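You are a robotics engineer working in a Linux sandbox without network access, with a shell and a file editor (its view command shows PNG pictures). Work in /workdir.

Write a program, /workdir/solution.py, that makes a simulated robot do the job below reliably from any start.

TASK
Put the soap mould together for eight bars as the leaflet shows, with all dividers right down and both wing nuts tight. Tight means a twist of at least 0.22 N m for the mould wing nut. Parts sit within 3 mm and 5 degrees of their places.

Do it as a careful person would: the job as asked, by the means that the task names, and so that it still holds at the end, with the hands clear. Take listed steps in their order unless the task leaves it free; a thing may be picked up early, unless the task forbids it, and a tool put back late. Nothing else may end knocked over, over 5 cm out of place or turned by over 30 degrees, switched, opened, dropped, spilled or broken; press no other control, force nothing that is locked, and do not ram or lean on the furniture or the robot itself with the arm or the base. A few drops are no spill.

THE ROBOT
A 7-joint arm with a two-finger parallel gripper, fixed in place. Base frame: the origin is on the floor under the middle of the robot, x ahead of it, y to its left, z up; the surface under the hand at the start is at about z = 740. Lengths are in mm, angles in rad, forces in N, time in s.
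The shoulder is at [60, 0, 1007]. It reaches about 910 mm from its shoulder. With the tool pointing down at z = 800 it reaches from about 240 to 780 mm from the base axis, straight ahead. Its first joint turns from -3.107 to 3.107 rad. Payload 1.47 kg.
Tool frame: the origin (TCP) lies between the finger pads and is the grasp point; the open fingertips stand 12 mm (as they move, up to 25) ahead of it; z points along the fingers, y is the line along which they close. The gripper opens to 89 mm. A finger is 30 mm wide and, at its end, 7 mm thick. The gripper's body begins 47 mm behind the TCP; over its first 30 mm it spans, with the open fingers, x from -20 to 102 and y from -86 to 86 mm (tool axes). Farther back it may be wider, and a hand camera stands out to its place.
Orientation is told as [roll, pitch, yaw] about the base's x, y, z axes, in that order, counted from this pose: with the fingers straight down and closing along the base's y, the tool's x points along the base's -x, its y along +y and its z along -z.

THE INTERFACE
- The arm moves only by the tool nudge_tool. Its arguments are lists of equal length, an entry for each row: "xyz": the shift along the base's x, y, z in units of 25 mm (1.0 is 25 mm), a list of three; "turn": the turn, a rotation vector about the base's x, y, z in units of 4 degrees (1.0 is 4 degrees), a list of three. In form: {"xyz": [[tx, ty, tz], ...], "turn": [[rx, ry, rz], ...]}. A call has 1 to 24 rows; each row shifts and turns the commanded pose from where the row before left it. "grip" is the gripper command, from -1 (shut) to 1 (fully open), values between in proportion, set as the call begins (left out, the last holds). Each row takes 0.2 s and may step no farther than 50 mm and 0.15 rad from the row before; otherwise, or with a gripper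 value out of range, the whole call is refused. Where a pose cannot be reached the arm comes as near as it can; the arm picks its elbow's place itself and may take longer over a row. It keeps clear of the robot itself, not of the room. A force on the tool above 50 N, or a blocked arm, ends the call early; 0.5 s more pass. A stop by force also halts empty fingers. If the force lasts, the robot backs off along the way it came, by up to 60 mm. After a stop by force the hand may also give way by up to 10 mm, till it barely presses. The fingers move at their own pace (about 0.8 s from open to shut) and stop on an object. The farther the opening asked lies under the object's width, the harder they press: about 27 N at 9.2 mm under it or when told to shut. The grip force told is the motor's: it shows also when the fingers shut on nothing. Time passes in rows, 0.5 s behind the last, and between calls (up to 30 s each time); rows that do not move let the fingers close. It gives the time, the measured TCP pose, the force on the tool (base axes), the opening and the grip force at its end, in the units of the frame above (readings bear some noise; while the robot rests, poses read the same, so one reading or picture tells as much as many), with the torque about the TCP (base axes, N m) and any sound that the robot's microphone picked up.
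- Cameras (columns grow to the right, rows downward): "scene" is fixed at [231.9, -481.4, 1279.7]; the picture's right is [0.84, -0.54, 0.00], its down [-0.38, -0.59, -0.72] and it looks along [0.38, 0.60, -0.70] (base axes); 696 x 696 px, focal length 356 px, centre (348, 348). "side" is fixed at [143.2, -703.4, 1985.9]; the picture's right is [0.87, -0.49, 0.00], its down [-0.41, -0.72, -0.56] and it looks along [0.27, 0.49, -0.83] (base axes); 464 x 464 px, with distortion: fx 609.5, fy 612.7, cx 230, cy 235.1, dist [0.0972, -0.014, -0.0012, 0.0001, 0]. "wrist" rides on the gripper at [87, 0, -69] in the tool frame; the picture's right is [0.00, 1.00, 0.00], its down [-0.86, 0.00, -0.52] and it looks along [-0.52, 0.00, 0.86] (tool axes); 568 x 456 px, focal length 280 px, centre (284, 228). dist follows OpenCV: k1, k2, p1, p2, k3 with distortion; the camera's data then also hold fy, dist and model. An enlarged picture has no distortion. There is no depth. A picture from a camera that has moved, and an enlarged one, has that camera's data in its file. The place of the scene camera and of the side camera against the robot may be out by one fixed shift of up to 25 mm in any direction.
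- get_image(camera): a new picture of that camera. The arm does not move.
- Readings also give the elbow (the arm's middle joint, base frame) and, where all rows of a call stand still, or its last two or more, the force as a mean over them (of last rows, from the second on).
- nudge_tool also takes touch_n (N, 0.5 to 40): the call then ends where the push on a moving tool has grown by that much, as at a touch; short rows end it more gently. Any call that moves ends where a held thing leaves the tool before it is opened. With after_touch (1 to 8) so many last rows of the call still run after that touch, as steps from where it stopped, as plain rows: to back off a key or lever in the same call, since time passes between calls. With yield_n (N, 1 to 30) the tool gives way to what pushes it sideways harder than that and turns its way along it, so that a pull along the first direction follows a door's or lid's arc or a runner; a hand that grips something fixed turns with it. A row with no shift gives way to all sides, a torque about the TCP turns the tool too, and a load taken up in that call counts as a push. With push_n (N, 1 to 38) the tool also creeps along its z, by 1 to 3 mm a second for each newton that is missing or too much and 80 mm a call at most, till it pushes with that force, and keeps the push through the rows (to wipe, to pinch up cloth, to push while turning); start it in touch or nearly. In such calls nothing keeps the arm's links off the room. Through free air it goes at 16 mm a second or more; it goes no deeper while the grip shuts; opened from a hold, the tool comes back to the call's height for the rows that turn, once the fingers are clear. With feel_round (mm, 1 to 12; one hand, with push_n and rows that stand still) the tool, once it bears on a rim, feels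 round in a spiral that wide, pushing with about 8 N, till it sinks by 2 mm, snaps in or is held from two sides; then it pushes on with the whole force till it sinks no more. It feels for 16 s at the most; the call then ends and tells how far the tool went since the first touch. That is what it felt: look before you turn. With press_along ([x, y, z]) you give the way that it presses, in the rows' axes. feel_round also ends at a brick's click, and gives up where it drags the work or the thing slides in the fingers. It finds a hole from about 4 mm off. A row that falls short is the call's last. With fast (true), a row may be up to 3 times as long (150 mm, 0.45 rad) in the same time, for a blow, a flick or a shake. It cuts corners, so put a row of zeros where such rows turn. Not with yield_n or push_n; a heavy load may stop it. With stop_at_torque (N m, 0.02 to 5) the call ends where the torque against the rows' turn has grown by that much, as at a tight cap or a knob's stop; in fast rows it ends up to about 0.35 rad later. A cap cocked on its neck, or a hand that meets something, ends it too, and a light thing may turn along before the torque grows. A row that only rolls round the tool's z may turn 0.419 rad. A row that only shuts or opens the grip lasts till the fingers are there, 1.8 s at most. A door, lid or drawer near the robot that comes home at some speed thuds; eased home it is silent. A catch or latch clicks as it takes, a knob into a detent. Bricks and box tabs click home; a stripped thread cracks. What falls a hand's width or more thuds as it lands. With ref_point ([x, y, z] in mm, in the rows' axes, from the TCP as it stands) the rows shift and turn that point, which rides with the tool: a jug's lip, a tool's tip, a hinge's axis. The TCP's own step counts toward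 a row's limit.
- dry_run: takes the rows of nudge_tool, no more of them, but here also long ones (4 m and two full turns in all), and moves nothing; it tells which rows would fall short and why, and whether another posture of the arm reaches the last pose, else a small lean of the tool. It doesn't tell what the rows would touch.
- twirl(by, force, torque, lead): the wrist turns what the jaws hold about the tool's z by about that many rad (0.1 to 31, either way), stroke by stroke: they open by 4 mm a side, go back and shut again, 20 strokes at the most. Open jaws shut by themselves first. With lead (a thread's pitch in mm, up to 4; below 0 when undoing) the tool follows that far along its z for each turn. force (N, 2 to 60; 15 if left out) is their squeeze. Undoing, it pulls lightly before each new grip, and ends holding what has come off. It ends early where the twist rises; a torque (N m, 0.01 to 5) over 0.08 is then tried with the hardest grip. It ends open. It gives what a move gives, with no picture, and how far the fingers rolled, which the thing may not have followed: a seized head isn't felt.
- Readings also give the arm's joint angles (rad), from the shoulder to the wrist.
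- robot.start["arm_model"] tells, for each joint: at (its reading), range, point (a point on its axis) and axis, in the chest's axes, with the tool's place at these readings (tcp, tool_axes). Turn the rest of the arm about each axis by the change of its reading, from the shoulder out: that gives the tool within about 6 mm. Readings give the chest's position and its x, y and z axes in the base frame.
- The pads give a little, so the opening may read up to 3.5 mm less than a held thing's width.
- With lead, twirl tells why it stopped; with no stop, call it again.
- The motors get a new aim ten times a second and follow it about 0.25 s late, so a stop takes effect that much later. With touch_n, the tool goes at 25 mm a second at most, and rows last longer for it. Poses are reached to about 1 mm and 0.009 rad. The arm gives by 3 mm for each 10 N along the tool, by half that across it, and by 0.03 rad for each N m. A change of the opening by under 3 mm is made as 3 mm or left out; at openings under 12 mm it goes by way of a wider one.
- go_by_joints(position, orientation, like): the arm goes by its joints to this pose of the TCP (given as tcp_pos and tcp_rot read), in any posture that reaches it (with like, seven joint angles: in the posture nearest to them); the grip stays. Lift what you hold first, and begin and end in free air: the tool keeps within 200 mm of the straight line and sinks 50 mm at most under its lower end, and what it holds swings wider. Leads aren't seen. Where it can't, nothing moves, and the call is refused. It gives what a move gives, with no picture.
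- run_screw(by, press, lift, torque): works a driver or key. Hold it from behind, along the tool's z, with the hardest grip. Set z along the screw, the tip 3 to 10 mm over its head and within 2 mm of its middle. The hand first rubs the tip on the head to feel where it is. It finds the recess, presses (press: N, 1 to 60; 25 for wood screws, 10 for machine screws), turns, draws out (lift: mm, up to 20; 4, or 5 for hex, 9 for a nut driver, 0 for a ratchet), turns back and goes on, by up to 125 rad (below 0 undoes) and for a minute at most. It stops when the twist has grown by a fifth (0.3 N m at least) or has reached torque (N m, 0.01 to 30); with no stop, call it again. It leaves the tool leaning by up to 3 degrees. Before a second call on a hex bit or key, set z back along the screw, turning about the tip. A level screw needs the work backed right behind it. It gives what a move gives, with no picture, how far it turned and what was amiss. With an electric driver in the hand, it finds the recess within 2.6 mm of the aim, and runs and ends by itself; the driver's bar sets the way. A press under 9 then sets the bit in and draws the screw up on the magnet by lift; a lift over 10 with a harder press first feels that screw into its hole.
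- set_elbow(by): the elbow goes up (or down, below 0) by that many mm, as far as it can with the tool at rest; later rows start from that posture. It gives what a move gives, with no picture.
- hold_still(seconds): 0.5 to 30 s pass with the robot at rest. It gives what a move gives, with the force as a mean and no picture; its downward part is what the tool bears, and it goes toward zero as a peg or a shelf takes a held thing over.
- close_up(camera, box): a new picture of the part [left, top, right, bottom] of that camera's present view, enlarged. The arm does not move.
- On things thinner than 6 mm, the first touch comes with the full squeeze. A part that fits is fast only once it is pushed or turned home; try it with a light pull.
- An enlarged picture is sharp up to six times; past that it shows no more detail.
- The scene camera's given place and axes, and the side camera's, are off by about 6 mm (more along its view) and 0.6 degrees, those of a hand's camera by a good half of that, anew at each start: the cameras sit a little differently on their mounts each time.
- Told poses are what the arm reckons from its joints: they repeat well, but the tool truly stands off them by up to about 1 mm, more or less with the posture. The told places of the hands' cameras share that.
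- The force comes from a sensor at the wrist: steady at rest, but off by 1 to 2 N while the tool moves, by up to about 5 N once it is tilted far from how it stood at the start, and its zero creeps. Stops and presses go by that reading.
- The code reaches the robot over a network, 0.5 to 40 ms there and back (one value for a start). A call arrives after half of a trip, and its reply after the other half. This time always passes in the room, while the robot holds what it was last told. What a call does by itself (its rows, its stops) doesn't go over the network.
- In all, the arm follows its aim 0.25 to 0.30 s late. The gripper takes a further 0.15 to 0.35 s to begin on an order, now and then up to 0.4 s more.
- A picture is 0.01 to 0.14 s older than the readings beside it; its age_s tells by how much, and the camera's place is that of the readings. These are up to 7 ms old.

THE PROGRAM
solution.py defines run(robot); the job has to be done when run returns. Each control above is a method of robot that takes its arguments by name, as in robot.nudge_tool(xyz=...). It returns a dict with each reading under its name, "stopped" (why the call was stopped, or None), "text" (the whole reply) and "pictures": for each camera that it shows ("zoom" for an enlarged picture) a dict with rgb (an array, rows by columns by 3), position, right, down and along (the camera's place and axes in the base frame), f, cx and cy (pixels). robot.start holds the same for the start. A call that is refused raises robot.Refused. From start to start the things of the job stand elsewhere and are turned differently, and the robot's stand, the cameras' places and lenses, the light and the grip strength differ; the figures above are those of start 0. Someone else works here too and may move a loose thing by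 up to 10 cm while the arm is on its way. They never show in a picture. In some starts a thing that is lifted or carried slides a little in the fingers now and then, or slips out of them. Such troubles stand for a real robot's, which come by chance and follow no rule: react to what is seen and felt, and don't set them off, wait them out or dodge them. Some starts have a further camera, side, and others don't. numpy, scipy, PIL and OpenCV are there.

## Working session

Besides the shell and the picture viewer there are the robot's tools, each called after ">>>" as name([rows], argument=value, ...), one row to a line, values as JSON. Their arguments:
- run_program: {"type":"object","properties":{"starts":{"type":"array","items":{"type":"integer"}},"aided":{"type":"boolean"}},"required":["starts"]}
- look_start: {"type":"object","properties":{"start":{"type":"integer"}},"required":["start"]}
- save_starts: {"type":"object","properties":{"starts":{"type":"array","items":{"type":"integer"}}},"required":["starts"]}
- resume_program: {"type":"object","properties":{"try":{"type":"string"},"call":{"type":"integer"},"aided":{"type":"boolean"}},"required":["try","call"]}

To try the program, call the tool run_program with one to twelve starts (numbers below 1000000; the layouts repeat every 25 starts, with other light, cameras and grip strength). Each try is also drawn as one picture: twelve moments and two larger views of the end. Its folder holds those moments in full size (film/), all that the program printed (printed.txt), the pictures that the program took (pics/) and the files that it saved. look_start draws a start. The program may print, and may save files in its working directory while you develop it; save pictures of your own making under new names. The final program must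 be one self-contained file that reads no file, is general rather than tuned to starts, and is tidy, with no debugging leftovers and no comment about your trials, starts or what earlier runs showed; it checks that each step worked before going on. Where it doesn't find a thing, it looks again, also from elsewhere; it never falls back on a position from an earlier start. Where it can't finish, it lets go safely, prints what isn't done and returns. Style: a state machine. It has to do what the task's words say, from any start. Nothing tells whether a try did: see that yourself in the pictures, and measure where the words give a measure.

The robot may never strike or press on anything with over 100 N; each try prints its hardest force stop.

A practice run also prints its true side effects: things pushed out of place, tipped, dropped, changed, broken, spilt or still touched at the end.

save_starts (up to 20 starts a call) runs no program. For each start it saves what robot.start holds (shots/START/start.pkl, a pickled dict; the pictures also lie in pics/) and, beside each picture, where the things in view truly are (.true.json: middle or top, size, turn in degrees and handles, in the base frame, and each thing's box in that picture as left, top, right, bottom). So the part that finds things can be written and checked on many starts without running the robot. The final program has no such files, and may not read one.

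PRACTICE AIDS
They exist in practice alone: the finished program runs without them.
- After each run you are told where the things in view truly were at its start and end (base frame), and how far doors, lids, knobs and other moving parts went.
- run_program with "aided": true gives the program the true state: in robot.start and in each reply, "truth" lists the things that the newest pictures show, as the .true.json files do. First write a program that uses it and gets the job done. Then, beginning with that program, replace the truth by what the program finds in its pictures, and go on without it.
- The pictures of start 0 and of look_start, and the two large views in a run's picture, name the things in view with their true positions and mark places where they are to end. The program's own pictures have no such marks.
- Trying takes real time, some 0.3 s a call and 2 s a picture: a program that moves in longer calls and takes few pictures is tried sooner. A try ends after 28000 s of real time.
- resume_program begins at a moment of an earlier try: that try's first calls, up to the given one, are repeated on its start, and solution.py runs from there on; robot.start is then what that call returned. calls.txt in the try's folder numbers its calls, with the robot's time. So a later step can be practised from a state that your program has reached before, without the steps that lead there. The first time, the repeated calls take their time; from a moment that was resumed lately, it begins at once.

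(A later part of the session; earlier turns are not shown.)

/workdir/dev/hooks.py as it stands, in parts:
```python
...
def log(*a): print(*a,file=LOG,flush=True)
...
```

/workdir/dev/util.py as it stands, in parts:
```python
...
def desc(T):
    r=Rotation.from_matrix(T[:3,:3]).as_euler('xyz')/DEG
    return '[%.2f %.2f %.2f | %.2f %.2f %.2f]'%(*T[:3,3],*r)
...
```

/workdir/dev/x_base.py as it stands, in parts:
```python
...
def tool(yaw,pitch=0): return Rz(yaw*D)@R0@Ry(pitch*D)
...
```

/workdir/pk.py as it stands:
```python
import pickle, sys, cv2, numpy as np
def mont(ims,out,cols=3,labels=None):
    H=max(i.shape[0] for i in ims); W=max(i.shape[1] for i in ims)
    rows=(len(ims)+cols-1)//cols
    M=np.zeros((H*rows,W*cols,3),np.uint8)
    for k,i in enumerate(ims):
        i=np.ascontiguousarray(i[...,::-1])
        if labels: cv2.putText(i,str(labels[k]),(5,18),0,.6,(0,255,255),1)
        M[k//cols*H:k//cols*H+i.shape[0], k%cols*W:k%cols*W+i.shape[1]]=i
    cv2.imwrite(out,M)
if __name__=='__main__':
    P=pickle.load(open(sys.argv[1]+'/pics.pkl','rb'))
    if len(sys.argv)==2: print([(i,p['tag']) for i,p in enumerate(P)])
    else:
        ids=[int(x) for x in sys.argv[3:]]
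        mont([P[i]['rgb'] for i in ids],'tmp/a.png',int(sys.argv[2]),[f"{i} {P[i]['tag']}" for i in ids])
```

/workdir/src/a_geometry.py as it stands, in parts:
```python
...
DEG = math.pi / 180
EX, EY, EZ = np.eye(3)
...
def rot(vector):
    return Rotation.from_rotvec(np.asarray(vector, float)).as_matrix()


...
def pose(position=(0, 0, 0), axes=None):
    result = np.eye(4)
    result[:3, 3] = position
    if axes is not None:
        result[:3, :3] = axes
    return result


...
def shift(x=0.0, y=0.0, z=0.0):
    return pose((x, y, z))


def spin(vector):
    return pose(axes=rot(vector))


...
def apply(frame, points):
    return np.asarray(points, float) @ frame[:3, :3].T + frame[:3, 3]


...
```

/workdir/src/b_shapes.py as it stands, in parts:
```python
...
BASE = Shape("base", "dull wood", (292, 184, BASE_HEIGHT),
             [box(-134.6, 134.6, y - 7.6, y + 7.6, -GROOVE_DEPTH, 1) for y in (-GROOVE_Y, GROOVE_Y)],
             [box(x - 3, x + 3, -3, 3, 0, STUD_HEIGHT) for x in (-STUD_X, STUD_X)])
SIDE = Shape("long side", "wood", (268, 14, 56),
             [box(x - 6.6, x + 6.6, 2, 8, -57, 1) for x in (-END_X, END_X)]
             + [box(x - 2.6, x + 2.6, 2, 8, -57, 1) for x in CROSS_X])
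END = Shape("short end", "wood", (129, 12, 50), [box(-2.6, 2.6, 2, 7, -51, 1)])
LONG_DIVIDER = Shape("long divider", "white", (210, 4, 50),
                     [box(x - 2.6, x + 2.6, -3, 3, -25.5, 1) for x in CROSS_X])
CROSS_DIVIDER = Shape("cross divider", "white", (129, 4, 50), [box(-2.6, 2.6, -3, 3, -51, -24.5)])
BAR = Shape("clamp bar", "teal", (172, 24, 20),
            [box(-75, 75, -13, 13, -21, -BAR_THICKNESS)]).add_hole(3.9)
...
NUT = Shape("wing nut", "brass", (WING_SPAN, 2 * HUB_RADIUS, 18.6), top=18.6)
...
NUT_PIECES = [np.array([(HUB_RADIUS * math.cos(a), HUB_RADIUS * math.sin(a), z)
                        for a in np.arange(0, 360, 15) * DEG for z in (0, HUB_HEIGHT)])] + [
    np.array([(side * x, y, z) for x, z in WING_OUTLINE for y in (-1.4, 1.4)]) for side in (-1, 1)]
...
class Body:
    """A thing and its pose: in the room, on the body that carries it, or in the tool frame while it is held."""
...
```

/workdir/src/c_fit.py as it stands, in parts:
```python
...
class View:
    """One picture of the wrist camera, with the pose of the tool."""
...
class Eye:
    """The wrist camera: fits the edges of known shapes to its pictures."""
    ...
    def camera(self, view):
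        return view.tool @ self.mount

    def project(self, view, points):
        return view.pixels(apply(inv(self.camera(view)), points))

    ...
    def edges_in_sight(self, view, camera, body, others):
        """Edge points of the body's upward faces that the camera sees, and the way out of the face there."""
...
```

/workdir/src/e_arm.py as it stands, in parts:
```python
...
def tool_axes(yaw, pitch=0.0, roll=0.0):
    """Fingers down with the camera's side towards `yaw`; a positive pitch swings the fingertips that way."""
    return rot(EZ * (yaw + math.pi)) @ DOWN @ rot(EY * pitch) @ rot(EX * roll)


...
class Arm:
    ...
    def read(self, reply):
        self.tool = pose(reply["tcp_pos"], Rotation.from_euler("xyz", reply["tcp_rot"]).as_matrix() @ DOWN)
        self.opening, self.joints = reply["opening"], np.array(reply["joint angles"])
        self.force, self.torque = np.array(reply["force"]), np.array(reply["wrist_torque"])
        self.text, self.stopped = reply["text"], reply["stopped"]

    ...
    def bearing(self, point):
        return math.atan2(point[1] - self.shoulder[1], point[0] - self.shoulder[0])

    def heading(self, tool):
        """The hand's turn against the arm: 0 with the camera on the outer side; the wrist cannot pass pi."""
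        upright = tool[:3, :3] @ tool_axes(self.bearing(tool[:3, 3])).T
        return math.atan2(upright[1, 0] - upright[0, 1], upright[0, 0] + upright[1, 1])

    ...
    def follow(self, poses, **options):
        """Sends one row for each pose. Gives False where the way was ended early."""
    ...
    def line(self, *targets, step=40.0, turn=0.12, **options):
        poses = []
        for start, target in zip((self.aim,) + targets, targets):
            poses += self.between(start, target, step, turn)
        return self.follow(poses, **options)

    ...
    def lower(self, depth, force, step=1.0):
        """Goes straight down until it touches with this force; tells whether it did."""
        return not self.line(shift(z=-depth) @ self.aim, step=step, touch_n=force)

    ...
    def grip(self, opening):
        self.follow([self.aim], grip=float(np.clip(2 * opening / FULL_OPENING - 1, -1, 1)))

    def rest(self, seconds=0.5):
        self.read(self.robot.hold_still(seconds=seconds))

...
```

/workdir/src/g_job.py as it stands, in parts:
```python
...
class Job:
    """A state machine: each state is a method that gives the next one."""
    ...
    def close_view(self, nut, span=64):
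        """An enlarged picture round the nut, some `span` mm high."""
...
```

>>> run_program(starts=[2,4,6,7], aided=true)

```text
start 2: the program ran to its end; ended at 167 s after 122 calls; force stops 0; side effects: none; picture: runs/009_start2/film.png
truly, at the start (base frame, mm): soap mould base middle [586.0, 31.0, 786.0], turned -87.0 degrees; long mould side middle [485.0, 332.0, 774.0], turned -90.0 degrees; long mould side middle [354.0, 214.0, 768.0], turned -118.0 degrees; short mould end middle [535.0, -187.0, 771.0], turned -180.0 degrees; short mould end middle [535.0, -363.0, 771.0], turned 0.0 degrees; long divider middle [535.0, 332.0, 771.0], turned -90.0 degrees; cross divider middle [535.0, -231.0, 771.0], turned 0.0 degrees; cross divider middle [535.0, -275.0, 771.0], turned 0.0 degrees; cross divider middle [535.0, -319.0, 771.0], turned 0.0 degrees; teal clamp bar middle [780.0, 247.0, 750.0], turned 19.0 degrees; teal clamp bar middle [672.0, -227.0, 750.0], turned -84.0 degrees; mould wing nut middle [395.0, -508.0, 748.0], turned -56.0 degrees; mould wing nut middle [600.0, -423.0, 748.0], turned -49.0 degrees
truly, at the end (base frame, mm): soap mould base middle [586.0, 31.0, 786.0], turned -87.0 degrees; long mould side middle [654.0, 34.0, 783.0], turned 93.0 degrees; long mould side middle [519.0, 28.0, 783.0], turned -87.0 degrees; short mould end middle [582.0, 139.0, 786.0], turned -177.0 degrees; short mould end middle [591.0, -76.0, 786.0], turned 3.0 degrees; long divider middle [535.0, 332.0, 771.0], turned -90.0 degrees; cross divider middle [535.0, -231.0, 771.0], turned 0.0 degrees; cross divider middle [535.0, -275.0, 771.0], turned 0.0 degrees; cross divider middle [535.0, -319.0, 771.0], turned 0.0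 degrees; teal clamp bar middle [780.0, 247.0, 750.0], turned 19.0 degrees; teal clamp bar middle [672.0, -227.0, 750.0], turned -84.0 degrees; mould wing nut middle [395.0, -508.0, 748.0], turned -56.0 degrees; mould wing nut middle [600.0, -423.0, 748.0], turned -49.0 degrees
  File "solution.py", line 1148, in take
    arm.line(shift(z=45) @ arm.aim, step=8)
    ~~~~~~~~^^^^^^^^^^^^^^^^^^^^^^^^^^^^^^^
  File "solution.py", line 804, in line
    return self.follow(poses, **options)
           ~~~~~~~~~~~^^^^^^^^^^^^^^^^^^
  File "solution.py", line 790, in follow
    raise Slipped("the fingers have shut on nothing")
<run_path>.Slipped: the fingers have shut on nothing

start 4: the program ran to its end; ended at 229 s after 158 calls; force stops 0; side effects: mould cross0 is still touched; picture: runs/009_start4/film.png
truly, at the start (base frame, mm): soap mould base middle [566.0, 24.0, 786.0], turned -175.0 degrees; long mould side middle [298.0, 240.0, 768.0], turned 73.0 degrees; long mould side middle [585.0, 282.0, 774.0], turned 90.0 degrees; short mould end middle [535.0, -237.0, 771.0], turned -180.0 degrees; short mould end middle [535.0, -413.0, 771.0], turned 0.0 degrees; long divider middle [535.0, 282.0, 771.0], turned -90.0 degrees; cross divider middle [535.0, -281.0, 771.0], turned 0.0 degrees; cross divider middle [535.0, -325.0, 771.0], turned 0.0 degrees; cross divider middle [535.0, -369.0, 771.0], turned 0.0 degrees; teal clamp bar middle [723.0, 340.0, 750.0], turned -34.0 degrees; teal clamp bar middle [735.0, -334.0, 750.0], turned 106.0 degrees; mould wing nut middle [439.0, -454.0, 748.0], turned -69.0 degrees; mould wing nut middle [514.0, -486.0, 748.0], turned -3.0 degrees
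truly, at the end (base frame, mm): soap mould base middle [566.0, 24.0, 786.0], turned -175.0 degrees; long mould side middle [573.0, -42.0, 783.0], turned 5.0 degrees; long mould side middle [561.0, 91.0, 783.0], turned -175.0 degrees; short mould end middle [674.0, 35.0, 786.0], turned 95.0 degrees; short mould end middle [459.0, 16.0, 786.0], turned -85.0 degrees; long divider middle [567.0, 25.0, 786.0], turned -175.0 degrees; cross divider middle [515.0, 20.0, 786.0], turned -85.0 degrees; cross divider middle [535.0, -325.0, 771.0], turned 0.0 degrees; cross divider middle [535.0, -369.0, 771.0], turned 0.0 degrees; teal clamp bar middle [723.0, 340.0, 750.0], turned -34.0 degrees; teal clamp bar middle [735.0, -334.0, 750.0], turned 106.0 degrees; mould wing nut middle [439.0, -454.0, 748.0], turned -69.0 degrees; mould wing nut middle [514.0, -486.0, 748.0], turned -3.0 degrees; soap mould leaflet middle [882.0, -14.0, 873.0], turned -91.0 degrees
Traceback (most recent call last):
  File "solution.py", line 1378, in run
    try: job.run()
         ~~~~~~~^^
  File "solution.py", line 1092, in run
    state = state()
  File "solution.py", line 1364, in g
    return f(self)
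  File "solution.py", line 1192, in insert
    raise Trouble("the %s does not go in" % plan.part.shape.name)
<run_path>.Trouble: the cross divider does not go in

start 6: the program ran to its end; ended at 147 s after 105 calls; force stops 0; side effects: mould end0 is still touched; picture: runs/009_start6/film.png
truly, at the start (base frame, mm): soap mould base middle [546.0, 3.0, 786.0], turned 89.0 degrees; long mould side middle [286.0, 143.0, 768.0], turned -67.0 degrees; long mould side middle [585.0, 332.0, 774.0], turned 90.0 degrees; short mould end middle [535.0, -187.0, 771.0], turned -180.0 degrees; short mould end middle [535.0, -363.0, 771.0], turned 0.0 degrees; long divider middle [535.0, 332.0, 771.0], turned -90.0 degrees; cross divider middle [535.0, -231.0, 771.0], turned 0.0 degrees; cross divider middle [535.0, -275.0, 771.0], turned 0.0 degrees; cross divider middle [535.0, -319.0, 771.0], turned 0.0 degrees; teal clamp bar middle [671.0, 317.0, 750.0], turned -74.0 degrees; teal clamp bar middle [695.0, -182.0, 750.0], turned 103.0 degrees; mould wing nut middle [441.0, -416.0, 748.0], turned 148.0 degrees; mould wing nut middle [583.0, -480.0, 748.0], turned -19.0 degrees
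truly, at the end (base frame, mm): soap mould base middle [546.0, 3.0, 786.0], turned 89.0 degrees; long mould side middle [479.0, 5.0, 783.0], turned -91.0 degrees; long mould side middle [615.0, 2.0, 783.0], turned 89.0 degrees; short mould end middle [548.0, 111.0, 810.0], turned 179.0 degrees; short mould end middle [535.0, -363.0, 771.0], turned 0.0 degrees; long divider middle [535.0, 332.0, 771.0], turned -90.0 degrees; cross divider middle [535.0, -231.0, 771.0], turned 0.0 degrees; cross divider middle [535.0, -275.0, 771.0], turned 0.0 degrees; cross divider middle [535.0, -319.0, 771.0], turned 0.0 degrees; teal clamp bar middle [671.0, 317.0, 750.0], turned -74.0 degrees; teal clamp bar middle [695.0, -182.0, 750.0], turned 103.0 degrees; mould wing nut middle [441.0, -416.0, 748.0], turned 148.0 degrees; mould wing nut middle [583.0, -480.0, 748.0], turned -19.0 degrees; soap mould leaflet middle [890.0, 112.0, 873.0], turned -100.0 degrees
Traceback (most recent call last):
  File "solution.py", line 1378, in run
    try: job.run()
         ~~~~~~~^^
  File "solution.py", line 1092, in run
    state = state()
  File "solution.py", line 1364, in g
    return f(self)
  File "solution.py", line 1192, in insert
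    raise Trouble("the %s does not go in" % plan.part.shape.name)
<run_path>.Trouble: the short end does not go in

start 7: the program ran to its end; ended at 419 s after 295 calls; force stops 0; side effects: mould nut0 is still touched; picture: runs/009_start7/film.png
truly, at the start (base frame, mm): soap mould base middle [395.0, 27.0, 786.0], turned -24.0 degrees; long mould side middle [409.0, 212.0, 768.0], turned -1.0 degrees; long mould side middle [409.0, 416.0, 768.0], turned -119.0 degrees; short mould end middle [535.0, -137.0, 771.0], turned -180.0 degrees; short mould end middle [535.0, -313.0, 771.0], turned 0.0 degrees; long divider middle [535.0, 382.0, 771.0], turned -90.0 degrees; cross divider middle [535.0, -181.0, 771.0], turned 0.0 degrees; cross divider middle [535.0, -225.0, 771.0], turned 0.0 degrees; cross divider middle [535.0, -269.0, 771.0], turned 0.0 degrees; teal clamp bar middle [759.0, 388.0, 750.0], turned 16.0 degrees; teal clamp bar middle [722.0, -317.0, 750.0], turned -124.0 degrees; mould wing nut middle [487.0, -409.0, 748.0], turned -21.0 degrees; mould wing nut middle [589.0, -387.0, 748.0], turned 143.0 degrees
truly, at the end (base frame, mm): soap mould base middle [395.0, 27.0, 786.0], turned -24.0 degrees; long mould side middle [368.0, -35.0, 783.0], turned -24.0 degrees; long mould side middle [422.0, 88.0, 783.0], turned 156.0 degrees; short mould end middle [296.0, 69.0, 786.0], turned -114.0 degrees; short mould end middle [493.0, -18.0, 786.0], turned 66.0 degrees; long divider middle [395.0, 25.0, 786.0], turned 156.0 degrees; cross divider middle [347.0, 47.0, 786.0], turned 66.0 degrees; cross divider middle [395.0, 26.0, 786.0], turned 66.0 degrees; cross divider middle [443.0, 4.0, 786.0], turned 66.0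 degrees; teal clamp bar middle [507.0, -23.0, 813.0], turned 66.0 degrees; teal clamp bar middle [283.0, 76.0, 813.0], turned -114.0 degrees; mould wing nut middle [283.0, 77.0, 847.0], turned 67.0 degrees; mould wing nut middle [589.0, -387.0, 748.0], turned 143.0 degrees
```

```bash
cd /workdir; for r in runs/009*; do echo $r; ./lg $r | grep -E "Error|Trouble|Slipped|left the|Sound|sound" | head -5;  ./lg $r | grep -c "{t5"; done; ./lg runs/009_start2 | awk '/study_nut/{p=1} p' | head -90
```

```text
runs/009_start2
 #122 t167 nudge6 p[536.2 333.7 842.] F[0.8 0.1 0.2] M[-0.01 0.12 0.] o0.0 g16 stopped in row 6: the held thing left the tool; the commanded pose is now the measured one
 raise Slipped("the fingers have shut on nothing")
<run_path>.Slipped: the fingers have shut on nothing
5
runs/009_start4
 raise Trouble("the %s does not go in" % plan.part.shape.name)
<run_path>.Trouble: the cross divider does not go in
10
runs/009_start6
 raise Trouble("the %s does not go in" % plan.part.shape.name)
<run_path>.Trouble: the short end does not go in
7
runs/009_start7
15
```

```bash
cd /workdir && echo S2; ./lg runs/009_start2 | grep -B8 "left the"; echo S4; W=420 ./lg runs/009_start4 | awk '/== take/{s=""} {s=s"\n"$0} /^Traceback/{print s; exit}' | grep -vE "nudge1 p" ; echo S6;  W=420 ./lg runs/009_start6 | awk '/== take/{s=""} {s=s"\n"$0} /^Traceback/{print s; exit}' | grep -vE "nudge1 p"
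```

```text
S2
 #115 t159 nudge15 p[536.3 333.1 926.8] F[0.4 -0.2 0.1] M[0.03 0.06 0.] o18.1 g0 
 #116 t160 set_e{'by': 100} p[536.3 333. 926.8] F[0.6 0.1 -0.1] M[-0.01 0.1 0.] o18.1 g0 
 #117 t161 nudge4 p[536.1 334.1 852.7] F[0.8 0 0.1] M[-0.01 0.11 0.] o18.1 g0 
 fit v[22] long divider 141/141 d[-0.71 -0.1 0.53 0 -0.12 -0.11]
== take #118
 #119 t162 nudge2 p[535.9 334.1 833.1] F[0.6 0.4 0.1] M[-0.05 0.09 0.01] o18.1 g0 
 #120 t164 nudge6{t6} p[535.7 334.4 802.4] F[0.4 0 0.2] M[0. 0.08 0.] o18.1 g0 
 #121 t165 nudge1{'grip': -1.0} p[535.2 334.3 802.2] F[-2. 0.6 0.8] M[-0.01 0.21 0.05] o4.1 g18 
 #122 t167 nudge6 p[536.2 333.7 842.] F[0.8 0.1 0.2] M[-0.01 0.12 0.] o0.0 g16 stopped in row 6: the held thing left the tool; the commanded pose is now the measured one
S4

== take #132
 #133 t194 nudge2 p[566.2 -280.1 832.2] F[-0.3 0.7 0.3] M[-0.12 -0.05 0.] o18.0 g0 
 #134 t196 nudge6{t6} p[567.2 -280.6 802.7] F[0. 1. 0.2] M[-0.16 -0.01 0.01] o18.0 g0 
 #135 t197 nudge1{'grip': -1.0} p[567.1 -280.9 802.6] F[-0.3 0.1 0.2] M[-0.16 -0.03 0.] o4.0 g20 
 #136 t199 nudge6 p[566.7 -280.9 847.9] F[-0.4 0.8 -0.2] M[-0.13 -0.06 0.] o4.0 g21 
== carry #136
 #137 t203 nudge20 p[518. -11. 926.4] F[0. 0.6 -0.3] M[-0.11 -0.01 0.01] o4.0 g21 
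 #138 t204 nudge3 p[519.2 -11.2 881.1] F[0.1 1.1 0.] M[-0.17 0.01 0.01] o4.0 g21 
 fit v[27] base 108/131 d[-0.61 -0.53 0.17 0.08 0.07 0.15]; cross divider* 13/18 d[-1.64 0.02 1.11 0 -1.19 0.02]
 fit v[27] base 111/131 d[-0.07 0.27 0.04 -0.05 0.03 -0.04]; long side 105/117 d[-0.04 -0.06 0.08 -0.14 0.01 -0.03]; long side 166/168 d[-0.03 0.44 -0.06 -0.15 -0.01 0.06]; short end 67/75 d[-0.36 0.17 -0.06 -0.07 0 -0.14]; short end 86/95 d[0.09 -0.13 -0.01 0.03 0 0.07]; long divider 119/122 d[0.01 -0.23 0.07 -0.06 0 -0.03]; cross divider* 13/18 d[0 0 0.03 0 -0.02 0.]
== insert #139
 #140 t206 nudge3 p[519.2 -13. 870.2] F[0.1 0.6 -0.1] M[-0.11 0 0.] o4.0 g20 
 fit v[28] base 123/126 d[0.43 0.08 0.03 -0.03 0.04 -0.07]; cross divider* 13/18 d[0.36 0.02 0.27 0 -0.18 0.01]
 fit v[28] base 123/125 d[0.01 -0.06 0.04 -0.01 0.01 -0.01]; long side 104/117 d[-0.11 0.17 -0.02 -0.08 0 0.02]; long side 158/162 d[0.06 -0.08 0.01 -0.1 0 0.01]; short end 59/65 d[-0.19 0.04 -0.03 -0.04 0 -0.03]; short end 83/92 d[0.1 0 -0.02 0.03 0 0.04]; long divider 109/112 d[0.03 0.08 0.03 -0.05 0 0.06]; cross divider* 14/18 d[0.03 0 0.02 0 -0.01 0.]
 #143 t209 nudge6{t5} p[519.1 -12.2 866.4] F[0. 1.3 0.8] M[-0.18 0.01 0.01] o4.0 g20 TOUCH6
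 #145 t212 nudge6{t5} p[519.1 -11.8 864.8] F[-1. 0.5 0.1] M[-0.05 -0.03 -0.01] o4.0 g20 TOUCH6
 #149 t216 nudge6{t5} p[518.4 -12. 866.6] F[-0.2 1.1 0.9] M[-0.15 0 0.] o4.0 g21 TOUCH6
 #153 t220 nudge6{t5} p[518.5 -13. 866.4] F[0. 1.1 0.9] M[-0.17 0.03 0.] o4.0 g20 TOUCH6
 #157 t224 nudge6{t5} p[518.1 -11.4 861.2] F[0. 0.7 -0.1] M[-0.09 -0.01 0.01] o4.0 g20 
 #158 t229 nudge21{t8} p[518.5 -12.1 817.9] F[-0.3 0.7 0.5] M[-0.11 -0.03 0.01] o4.0 g20 TOUCH21
Traceback (most recent call last):
S6

== take #71
 #72 t94 nudge2 p[565.4 -187.5 830.4] F[-0.1 -0.5 -0.3] M[0.09 -0.01 -0.01] o27.6 g0 
 #73 t95 nudge6{t6} p[565.5 -187.5 801.2] F[-0.2 -0.2 -0.1] M[0.02 -0.04 0.01] o27.6 g0 
 #74 t96 nudge1{'grip': -1.0} p[565.6 -187.3 801.1] F[-0.1 0.3 -0.1] M[0.04 -0.06 -0.02] o12.0 g28 
 #75 t98 nudge6 p[565.8 -187.3 846.] F[-0.4 -0.2 -0.6] M[0.03 -0.07 -0.01] o12.0 g28 
== carry #75
 #76 t101 nudge11 p[578.8 110.1 925.1] F[-0.1 -0.3 -0.9] M[0.03 -0.04 0.01] o12.0 g28 
 #77 t102 nudge3 p[578.5 110.9 877.5] F[-0.4 -0.4 -0.4] M[0.07 -0.08 -0.01] o12.0 g28 
 fit v[15] base 100/120 d[-0.33 -0.31 -0.25 -0.1 -0.01 0.03]; short end* 54/61 d[-1.09 0.14 -0.78 0 1.57 0.06]
 fit v[15] base 102/121 d[-0.03 -0.15 -0.06 -0.02 0 0.08]; long side 125/128 d[-0.07 0.3 0 -0.08 0 -0.19]; long side 103/103 d[-0.11 -0.27 0 0.12 0 -0.01]; short end* 54/61 d[-0.04 0.01 0 0. 0 0.]
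== insert #78
 #79 t103 nudge2 p[577.5 110.4 868.4] F[-0.1 -0.1 -0.9] M[0.03 -0.04 0.] o12.0 g28 
 fit v[16] base 114/117 d[0.38 0.16 0.31 0.01 0.01 -0.05]; short end* 54/62 d[0.15 0.07 -0.13 0 -0.06 0.06]
 fit v[16] base 114/117 d[0.01 0.02 -0.08 0 0. -0.]; long side 111/118 d[-0.1 0.05 -0.03 -0.09 0 -0.02]; long side 99/99 d[0.09 -0.07 0.03 -0.01 0 0.01]; short end* 54/62 d[0.01 0.01 -0.02 0 -0.02 0.]
 #84 t107 nudge6{t5} p[578.7 111. 862.4] F[-0.4 0 2.9] M[-0.02 0.21 0.01] o12.0 g28 
 #85 t112 nudge21{t8} p[579. 111.3 823.5] F[0. -0.1 0.5] M[-0.02 0.04 -0.02] o12.0 g28 TOUCH21
 #86 t113 nudge2 p[576.8 110. 867.1] F[-0.3 0 -1.2] M[-0.02 -0.07 0.] o12.0 g28 
 #89 t116 nudge6{t5} p[578.4 110.4 861.4] F[-0.2 -0.1 -0.6] M[0.03 -0.05 0.] o12.0 g28 
 #90 t120 nudge21{t8} p[578.8 110.4 823.2] F[0.1 -0.2 0.6] M[0.03 0.08 -0.01] o12.0 g28 TOUCH20
 #91 t122 nudge2 p[577.5 111.1 867.9] F[0. -0.2 -0.7] M[0.04 -0.03 0.01] o12.0 g28 
 #94 t125 nudge6{t5} p[578.2 112.3 861.6] F[-0.2 -0.1 -0.5] M[0.02 -0.07 0.01] o12.0 g28 
 #95 t129 nudge21{t8} p[578.5 111.7 823.1] F[0.2 -0.5 0.9] M[0.06 0.12 0.02] o12.0 g28 TOUCH20
 #96 t130 nudge2 p[576.4 110.8 867.] F[0. 0 -0.9] M[0.01 -0.02 0.01] o12.0 g28 
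 #99 t133 nudge6{t5} p[577.7 110.9 862.2] F[-0.2 0 -0.6] M[0. -0.06 0.] o12.0 g28 
 #100 t138 nudge21{t8} p[578.1 111. 823.2] F[-0.3 0.1 0.6] M[-0.01 0.01 0.] o12.0 g28 TOUCH20
 #101 t139 nudge2 p[577.9 111.1 867.7] F[-0.4 -0.1 -0.6] M[0.02 -0.09 -0.01] o12.0 g28 
 #104 t142 nudge6{t5} p[579. 110.4 861.1] F[-0.4 -0.3 -0.3] M[0.04 -0.09 0.01] o12.0 g28 
 #105 t147 nudge21{t8} p[579.2 110.6 823.1] F[-0.4 -0.2 0.6] M[0.03 -0.06 -0.01] o12.0 g28 TOUCH20
Traceback (most recent call last):
```

```bash
cd /workdir && W=170 ./lg runs/009_start7 | awk '/study_nut/{p=1} p' | head -70; ls runs/009_start7/ck*nut*
```

```text
== study_nut #238
 #239 t339 nudge1{'grip': 0.13} p[487.2 -65.7 889.6] F[-0.2 0.5 -0.1] M[-0.06 -0.03 -0.01] o50.4 g0 
 #240 t344 nudge24 p[455.4 -382.4 925.7] F[-0.1 0.2 0.3] M[-0.01 0.01 -0.02] o50.4 g0 
 #241 t346 nudge5 p[455.4 -382.5 833.7] F[-0.1 0.2 0.4] M[0. 0 -0.01] o50.4 g0 
 nut search [46] 0.98 [489.93 -400.78 748.35 | 93.46 2.34 -21.36] 
 #243 t349 nudge14 p[481.9 -420.9 870.3] F[0. 0.3 0.1] M[-0.07 0 0.] o50.4 g0 
 #244 t350 set_e{'by': 100} p[481.5 -420.7 870.4] F[0. 0.4 0.] M[-0.06 -0.01 0.] o50.4 g0 
 #245 t352 nudge4 p[481.2 -420.6 806.9] F[-0.1 0.4 -0.3] M[-0.05 -0.02 0.01] o50.4 g0 
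 nut fit [46, 47] 0.95 [489.71 -400.41 748.18 | 92.31 1.07 -20.61] 
== take_nut #246
 #247 t353 nudge1{'grip': -0.01} p[481.4 -420.3 806.8] F[-0.1 0.4 -0.1] M[-0.06 -0.02 0.] o44.4 g0 
 #248 t354 nudge2 p[482. -421. 801.] F[-0.1 0.6 0.] M[-0.09 -0.02 0.01] o44.4 g0 
 #249 t354 nudge1 p[481.1 -420.3 791.] F[-0.2 0.6 0.3] M[-0.09 -0.03 0.] o44.4 g0 
 #250 t356 nudge8{t5} p[481.5 -420.4 768.4] F[0.1 0.4 0.2] M[-0.06 0.02 0.01] o44.4 g0 
 #251 t357 nudge1 p[481.5 -420.8 766.2] F[0. 0.2 0.2] M[-0.03 -0.01 0.01] o44.4 g0 
 #252 t358 nudge1 p[482.5 -419.9 766.6] F[-0.1 0.5 0.2] M[-0.07 -0.03 0.01] o44.4 g0 
 #253 t359 nudge1 p[481.7 -420.8 766.4] F[0. 0.3 0.2] M[-0.05 0 0.01] o44.4 g0 
 #254 t360 nudge1{'grip': -1.0} p[481.7 -420.9 766.4] F[-0.2 0.4 0.4] M[-0.05 0.01 0.01] o34.0 g28 
 #255 t361 nudge4 p[481.8 -420.5 796.1] F[-0.1 0.5 -0.2] M[-0.08 0 0.01] o34.0 g28 
 nut fit [48] 0.96 [-23.19 0.11 21.06 | -92.58 0.98 -88.55] held
== put_nut_down #256
 #257 t366 nudge17 p[375.3 -377.1 925.] F[0.2 0 0.4] M[0.05 0.07 -0.05] o34.0 g28 
 #258 t367 set_e{'by': 100} p[375.4 -377. 925.3] F[0.1 0.1 0.6] M[0.07 0.08 -0.04] o34.0 g28 
 #259 t369 nudge7 p[375.3 -376.8 785.5] F[0.4 -0.3 0.2] M[0.07 0.07 -0.03] o34.0 g28 
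 nut fit [49] 0.95 [-23.58 0.05 21.61 | -92.29 1.56 -88.07] held
 #261 t370 nudge1 p[374.7 -376.9 794.1] F[0.2 -0.2 0.5] M[0.09 0.08 -0.03] o34.0 g28 
 #262 t372 nudge6{t4} p[375.3 -377.1 778.6] F[0.1 0.1 0.4] M[0.06 0.06 -0.03] o34.0 g28 
 #263 t374 nudge10{t3} p[375.5 -377.2 774.3] F[0.2 -0.2 0.7] M[0.1 0.1 -0.03] o34.0 g28 
 #264 t376 nudge1{'grip': 0.08} p[375.5 -377.2 774.3] F[0.1 -0.2 0.8] M[0.1 0.08 -0.01] o47.6 g0 
 #265 t377 nudge5 p[375.4 -377.4 824.3] F[0. -0.2 0.6] M[0.07 0.06 -0.02] o47.6 g0 
== study_nut #265
 #266 t379 nudge1{'grip': 0.13} p[375.2 -377.6 824.1] F[-0.1 0 0.6] M[0.06 0.06 -0.01] o50.8 g0 
 #267 t382 nudge9 p[354.7 -357.4 927.] F[0.1 0.1 0.4] M[0.01 0.02 -0.02] o50.8 g0 
 #268 t383 set_e{'by': 100} p[355. -358.2 927.6] F[0. 0.2 0.5] M[0. 0.01 -0.01] o50.8 g0 
 #269 t384 nudge5 p[354.7 -357.4 835.3] F[0.1 0.2 0.1] M[0.01 0.03 -0.02] o50.8 g0 
 nut search [50] 0.86 [378.64 -380.85 740.20 | -1.40 0.44 40.55] 
 #271 t388 nudge15 p[379. -381.5 872.8] F[-0.2 0.3 0.] M[-0.03 -0.03 0.01] o50.8 g0 
 #272 t389 set_e{'by': 100} p[378.8 -381.5 872.3] F[0.1 0.3 0.2] M[-0.05 0.01 0.01] o50.8 g0 
 #273 t391 nudge4 p[378.9 -381.9 808.6] F[-0.1 0.4 0.2] M[-0.06 -0.01 0.01] o50.8 g0 
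 nut fit [50, 51] 0.90 [379.12 -380.77 740.28 | -1.80 -1.00 39.85] 
== take_nut #274
 #275 t392 nudge1{'grip': -0.42} p[378.8 -381.8 808.6] F[0. 0.4 0.1] M[-0.05 0 0.01] o25.6 g0 
 #276 t398 nudge24 p[378.3 -382. 803.7] F[0.1 0.4 -0.1] M[-0.07 0.01 0.] o25.6 g0 
 #277 t399 nudge4 p[378.3 -381.3 802.9] F[0.2 0.4 0.1] M[-0.06 0.03 0.] o25.6 g0 
 #278 t400 set_e{'by': 100} p[378.2 -381.6 803.2] F[0.3 0.4 0.1] M[-0.06 0.04 0.01] o25.6 g0 
 #279 t401 nudge1 p[378.6 -381.8 793.1] F[0.1 0.3 0.1] M[-0.05 0.01 0.] o25.6 g0 
 #280 t403 nudge8{t5} p[378.5 -381.8 770.1] F[0. 0.4 -0.1] M[-0.06 0 0.01] o25.6 g0 
 #281 t404 nudge1 p[378.3 -381.4 769.1] F[-0.1 0.5 0.1] M[-0.07 -0.01 0.02] o25.6 g0 
 #282 t405 nudge1 p[378.5 -381.4 768.2] F[0.1 0.6 0.2] M[-0.08 0.02 0.02] o25.6 g0 
 #283 t406 nudge1 p[379.3 -380.6 768.] F[0. 0.5 0.3] M[-0.07 0.01 0.] o25.6 g0 
 #284 t407 nudge1{'grip': -1.0} p[379.2 -380.5 767.9] F[0. 0.5 0.1] M[-0.05 -0.01 0.01] o15.6 g28 
 #285 t408 nudge4 p[379.2 -380. 797.7] F[-0.1 0.2 -0.2] M[-0.03 -0.01 0.] o15.6 g28 
 nut fit [52] 0.94 [-1.70 0.46 28.24 | 176.38 3.30 -3.47] held
== carry_nut #286
 #287 t414 nudge24 p[282.8 76.4 926.9] F[-0.1 0.7 0.] M[-0.08 -0.02 0.] o15.6 g28 
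 #288 t415 set_e{'by': 100} p[283. 76.4 927.3] F[0. 0.2 -0.1] M[-0.02 0 0.] o15.6 g27 
 #289 t416 nudge3 p[283.2 76. 868.1] F[-0.1 0.3 -0.1] M[-0.04 -0.03 0.01] o15.6 g28 
 fit v[53] base 109/116 d[-0.33 0.02 0.39 -0.05 0.12 0.03]
 fit v[53] base 108/116 d[-0.14 -0.23 -0.19 -0.03 0.01 -0.13]; long side 95/105 d[-0.36 0.01 -0.03 -0.1 0.01 0.13]; long side 65/66 d[-0.14 0.06 -0.04 -0.05 0 -0.03]; sho
 nut fit [54] 0.94 [-2.08 0.74 28.62 | 176.06 2.68 -2.85] held
 #292 t417 nudge1 p[282.9 77.6 866.] F[0.1 0.1 0.2] M[-0.01 0 0.] o15.6 g28 
 #293 t418 nudge1 p[283.1 77.5 865.] F[0. 0.1 0.] M[-0.01 -0.01 0.01] o15.6 g28 
 #294 t418 nudge1 p[283.1 77.5 865.] F[0. 0.1 0.] M[0. -0.01 0.01] o15.6 g28 
== start_nut #294
a long side [-0.05 -0.64 -0.10 | -0.29 0.01 0.01]
a long side [-0.05 -0.14 -0.45 | -0.98 0.00 0.02]
a short end [1.33 -0.24 -0.21 | 0.70 0.03 0.02]
a short end [-0.97 -0.23 -0.25 | 0.34 -0.01 0.15]
the long divider [0.50 -1.03 0.31 | 0.39 0.01 -179.97]
a cross divider [-0.89 -0.35 0.18 | -0.07 -0.00 0.25]
runs/009_start7/ck_238_study_nut.pkl
runs/009_start7/ck_265_study_nut.pkl
runs/009_start7/ck_286_carry_nut.pkl
runs/009_start7/ck_294_start_nut.pkl
```

```bash
cd /workdir && cat >> dev/util.py <<'E'
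ALL={s.name:s for s in (BASE,SIDE,END,LONG_DIVIDER,CROSS_DIVIDER,BAR,NUT)}
def load_views(run):
    out=[]
    for d in pickle.load(open(run+'/views.pkl','rb')):
        v=View.__new__(View); v.__dict__.update(d); v._keys={}
        v.rgb=np.float32(cv2.imdecode(d['png'],1) if 'png' in d else d['rgb']); out.append(v)
    return out
def show(v,k=1,marks=True):
    im=cv2.resize(np.clip(v.rgb,0,255).astype(np.uint8),None,fx=k,fy=k,interpolation=cv2.INTER_CUBIC)
    if marks and hasattr(v,'bodies'):
        eye=Eye.__new__(Eye); eye.mount=v.mount; B=[Body(ALL[n],p) for n,p in v.bodies]
        for b in B:
            if b.shape is NUT:
                for p in NUT_PIECES: cv2.polylines(im,[cv2.convexHull(np.int32(k*eye.project(v,apply(b.pose,p))))],True,(255,0,0))
                continue
            pts,_,_=eye.edges_in_sight(v,eye.camera(v),b,B)
            for u in eye.project(v,pts): cv2.circle(im,tuple(np.round(((u+.5)*k-.5)*8).astype(int)),7,(255,0,0),-1,cv2.LINE_AA,3)
    return im
E
cat > sv <<'E'
#!/usr/bin/env python3
# sv cols scale run:view ...
exec(open('/workdir/dev/util.py').read())
ims=[];C={}
for a in sys.argv[3:]:
    r,i=a.split(':'); r=glob.glob('/workdir/runs/'+r)[0]
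    if i=='end':
        im=cv2.imread(r+'/film.png')[600:,640:,::-1]; ims.append(im); continue
    if r not in C: C[r]=load_views(r)
    ims.append(show(C[r][int(i.rstrip('n'))],float(sys.argv[2]),not i.endswith('n')))
mont(ims,'/workdir/tmp/a.png',int(sys.argv[1]),sys.argv[3:])
E
chmod +x sv; ./sv 3 1 009_start6:15 009_start6:16 009_start6:end 009_start4:28 009_start7:54 009_start7:55
```

```text
(no output)
```

View /workdir/tmp/a.png

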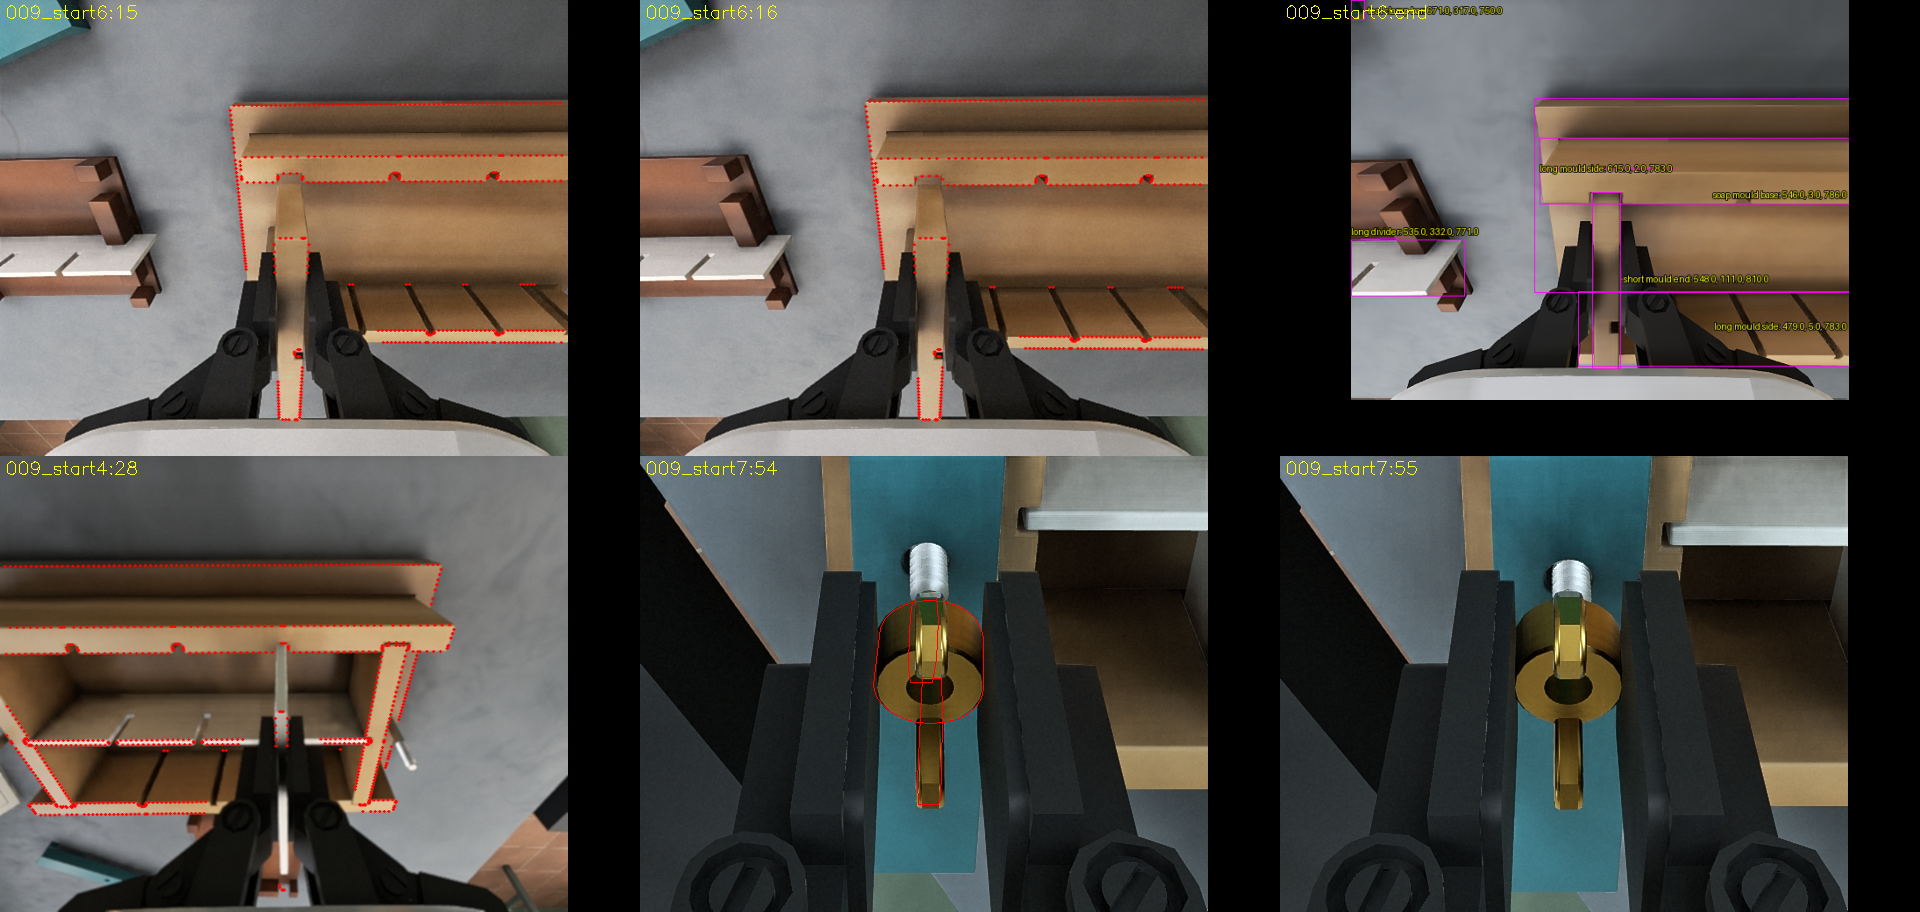

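```bash
cd /workdir && cat > dev/x6.py <<'E'
RESUME='/workdir/runs/009_start7/ck_294_start_nut.pkl'
def start_nut(self):
    arm=self.arm; nut=self.nut; r=arm.robot
    log(desc(arm.aim))
    arm.lower(6,3,step=0.5); self.close_view(nut)
    arm.follow([arm.aim]*3,push_n=6,feel_round=2); log(arm.text); arm.aim[:3,3]=arm.tool[:3,3]
    self.close_view(nut); arm.rest()
    def turn(a,n,**k):
        return arm.follow([arm.aim@spin(EZ*a*(i+1)/n) for i in range(n)],**k)
    log('heading',arm.heading(arm.aim)/DEG)
    turn(math.pi,12,push_n=4); log(arm.text); arm.aim[2,3]=arm.tool[2,3]; arm.rest()
    turn(70*DEG,6,push_n=4); arm.aim[2,3]=arm.tool[2,3]; arm.rest(); self.close_view(nut)
    arm.line(shift(z=2.5)@arm.aim,step=0.5,touch_n=7); arm.rest(); self.close_view(nut)
    return None
Job.start_nut=start_nut
E
./mk dev/x6.py; python3 - <<'E'
exec(open('/workdir/dev/util.py').read())
V=load_views('runs/009_start7'); print([(v.n,v.tool[:3,3].round().tolist()) for v in V if v.tool[1,3]<-100 or v.tool[1,3]>300])
E
```

```text
[(1, [445.0, -322.0, 1086.0]), (2, [444.0, 324.0, 1086.0]), (6, [409.0, 417.0, 851.0]), (14, [566.0, -137.0, 851.0]), (18, [566.0, -314.0, 852.0]), (22, [535.0, 382.0, 851.0]), (26, [566.0, -182.0, 851.0]), (30, [567.0, -225.0, 851.0]), (34, [566.0, -270.0, 850.0]), (38, [720.0, -314.0, 826.0]), (42, [715.0, 375.0, 829.0]), (46, [455.0, -382.0, 834.0]), (47, [481.0, -421.0, 807.0]), (48, [482.0, -420.0, 796.0]), (49, [375.0, -377.0, 786.0]), (50, [355.0, -357.0, 835.0]), (51, [379.0, -382.0, 809.0]), (52, [379.0, -380.0, 798.0])]
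```

>>> resume_program(try="009_start7", call=294, aided=true)

```text
start 7: the program ran to its end; ended at 436 s after 13 calls; force stops 0; side effects: mould nut0 is still touched; picture: runs/010_start7/film.png
truly, at the start (base frame, mm): soap mould base middle [395.0, 27.0, 786.0], turned -24.0 degrees; long mould side middle [409.0, 212.0, 768.0], turned -1.0 degrees; long mould side middle [409.0, 416.0, 768.0], turned -119.0 degrees; short mould end middle [535.0, -137.0, 771.0], turned -180.0 degrees; short mould end middle [535.0, -313.0, 771.0], turned 0.0 degrees; long divider middle [535.0, 382.0, 771.0], turned -90.0 degrees; cross divider middle [535.0, -181.0, 771.0], turned 0.0 degrees; cross divider middle [535.0, -225.0, 771.0], turned 0.0 degrees; cross divider middle [535.0, -269.0, 771.0], turned 0.0 degrees; teal clamp bar middle [759.0, 388.0, 750.0], turned 16.0 degrees; teal clamp bar middle [722.0, -317.0, 750.0], turned -124.0 degrees; mould wing nut middle [487.0, -409.0, 748.0], turned -21.0 degrees; mould wing nut middle [589.0, -387.0, 748.0], turned 143.0 degrees
truly, at the end (base frame, mm): soap mould base middle [394.0, 28.0, 786.0], turned -24.0 degrees; long mould side middle [367.0, -34.0, 783.0], turned -24.0 degrees; long mould side middle [422.0, 89.0, 783.0], turned 156.0 degrees; short mould end middle [295.0, 71.0, 786.0], turned -114.0 degrees; short mould end middle [493.0, -18.0, 786.0], turned 66.0 degrees; long divider middle [394.0, 26.0, 786.0], turned 156.0 degrees; cross divider middle [347.0, 48.0, 786.0], turned 66.0 degrees; cross divider middle [394.0, 26.0, 786.0], turned 66.0 degrees; cross divider middle [442.0, 5.0, 786.0], turned 66.0 degrees; teal clamp bar middle [506.0, -22.0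, 813.0], turned 66.0 degrees; teal clamp bar middle [282.0, 77.0, 813.0], turned -114.0 degrees; mould wing nut middle [283.0, 77.0, 838.0], turned 180.0 degrees; mould wing nut middle [589.0, -387.0, 748.0], turned 143.0 degrees
```

```bash
cd /workdir; ls runs | tail -2; W=500 ./lg runs/010* | head -50
```

```text
009_start7
010_start7
== start_nut #294
[283.86 78.58 862.60 | 180.00 0.00 66.27]
 #295 t421 nudge12{t3} p[283.4 77.1 859.] F[0.3 0.3 0.1] M[-0.04 0.02 0.] o15.6 g28 
 #297 t426 nudge3{'push_n': 6, 'feel_round': 2} p[283. 77.6 856.7] F[0.9 0.1 0.] M[-0.04 0.01 0.01] o15.6 g28 stopped in row 3: it sank and bears again, or is held from two sides; the commanded pose is now the measured one t: 426.2 tcp_pos: [283.0, 77.6, 856.7] tcp_rot: [0.009, -0.014, -1.984] force: [0.9, 0.1, 0.0] mean force: [-0.55, -1.1, 5.58] wrist_torque: [-0.04, 0.01, 0.01] opening: 15.6 gripper_force: 28.0 joint angles: [0.588, -0.733, -0.281, 2.971, -0.258, 0.904, -0.618] elbow: [-64.2,
t: 426.2
tcp_pos: [283.0, 77.6, 856.7]
tcp_rot: [0.009, -0.014, -1.984]
force: [0.9, 0.1, 0.0]
mean force: [-0.55, -1.1, 5.58]
wrist_torque: [-0.04, 0.01, 0.01]
opening: 15.6
gripper_force: 28.0
joint angles: [0.588, -0.733, -0.281, 2.971, -0.258, 0.904, -0.618]
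elbow: [-64.2, -100.0, 1258.9]
joints allow a turn about the tool's z of: [4.189, -3.142]
the tool went since the first touch: [-0.2, 0.5, -0.1]
chest position: [-0.2, -0.0, 1007.0]
chest axes: [[1.0, 0.0, 0.0], [0.0, 1.0, 0.0], [0.0, 0.0, 1.0]]
stopped in row 3: it sank and bears again, or is held from two sides; the commanded pose is now the measured one
 #299 t427 hold_{'seconds': 0.5} p[283. 77.6 856.7] F[0.5 0.1 0.2] M[-0.02 0 0.02] o15.6 g28 
heading 47.095905320129575
 #300 t430 nudge12{'push_n': 4} p[282.5 76.6 856.1] F[1.6 -4.8 0.9] M[-0.17 0.04 0.03] o15.6 g27 
t: 430.2
tcp_pos: [282.5, 76.6, 856.1]
tcp_rot: [0.005, -0.01, 1.152]
force: [1.6, -4.8, 0.9]
wrist_torque: [-0.17, 0.04, 0.03]
opening: 15.6
gripper_force: 27.4
joint angles: [-0.023, -0.768, 0.403, 2.974, 0.365, 0.923, 2.039]
elbow: [-107.9, 23.9, 1251.2]
joints allow a turn about the tool's z of: [1.047, -6.283]
chest position: [-0.1, -0.1, 1007.0]
chest axes: [[1.0, 0.0, 0.0], [0.0, 1.0, 0.0001], [0.0, -0.0001, 1.0]]
 #301 t431 hold_{'seconds': 0.5} p[282.5 76.6 856.1] F[1.5 -4.9 1.3] M[-0.16 0.02 0.02] o15.6 g28 
 #302 t433 nudge6{'push_n': 4} p[282.2 77.4 855.8] F[-2.6 -2.4 3.8] M[-0.08 0.06 0.04] o15.6 g28 
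 #303 t434 hold_{'seconds': 0.5} p[282.2 77.4 855.8] F[-3.1 -2.4 4.2] M[-0.09 0.04 0.] o15.6 g28 
 #305 t436 nudge5{t7} p[282.2 77.4 855.8] F[-0.9 -2. -4.8] M[-0.05 -0.01 -0.03] o15.6 g28 
 #306 t436 hold_{'seconds': 0.5} p[282.2 77.4 855.8] F[-0.9 -2.1 -5.1] M[-0.03 0.02 -0.02] o15.6 g28 
a long side [-0.05 -0.64 -0.10 | -0.29 0.01 0.01]
a long side [-0.05 -0.14 -0.45 | -0.98 0.00 0.02]
a short end [1.33 -0.24 -0.21 | 0.70 0.03 0.02]
a short end [-0.97 -0.23 -0.25 | 0.34 -0.01 0.15]
the long divider [0.50 -1.03 0.31 | 0.39 0.01 -179.97]
a cross divider [-0.89 -0.35 0.18 | -0.07 -0.00 0.25]
a cross divider [-0.76 -0.06 0.21 | -0.18 0.01 0.20]
a cross divider [-0.99 -0.42 0.17 | -0.09 0.01 0.01]
a clamp bar [-0.08 0.53 -0.03 | -0.01 -0.01 179.96]
a clamp bar [0.32 -0.39 0.08 | -0.00 0.00 0.12]
cpu 0.10551431999999994
```

```bash
cd /workdir && cat > dev/x6.py <<'E'
RESUME='/workdir/runs/009_start7/ck_294_start_nut.pkl'
def start_nut(self):
    arm=self.arm; nut=self.nut; r=arm.robot
    arm.read(r.hold_still(seconds=0.5)); arm.aim=arm.tool.copy(); CALLS[0]=308
    arm.grip(43); nut.held=False; arm.holding=False
    stud=(self.base.pose@self.seat.pose)[:3,3]; yaw=arm.heading(arm.aim)+arm.bearing(stud)+math.pi
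    def at(y): return pose((282.6,77.3,850),tool_axes(y))
    def turn(a,b,n,dz=0,**k):
        return arm.follow([shift(z=dz*(i+1)/n)@at(a+(b-a)*(i+1)/n) for i in range(n)],**k)
    arm.line(at(yaw-math.pi)); turn(yaw-math.pi,yaw,9)
    nut.pose=pose(stud+[0,0,5],rot(EZ*yaw))
    for k in range(16):
        arm.grip(0)
        ok=turn(yaw,yaw-math.pi,16,-0.5,stop_at_torque=0.1)
        if not ok: break
        arm.grip(43); turn(yaw-math.pi,yaw,9)
        if k%4==0: self.close_view(nut)
    log(arm.text)
    arm.rest()
    for k in range(14):
        arm.follow([arm.aim@spin(EZ*3*DEG)]+[arm.aim@spin(EZ*3*DEG)]*2); log(arm.heading(arm.tool)/DEG)
        if abs(arm.torque[2])>0.4: break
    self.close_view(nut); arm.grip(43); self.close_view(nut); arm.line(shift(z=60)@arm.aim)
    return None
Job.start_nut=start_nut
E
./mk dev/x6.py; tail -2 runs/010_start7/calls.txt
```

```text
306 436.5 s hold_still
307 436.5 s close_up
```

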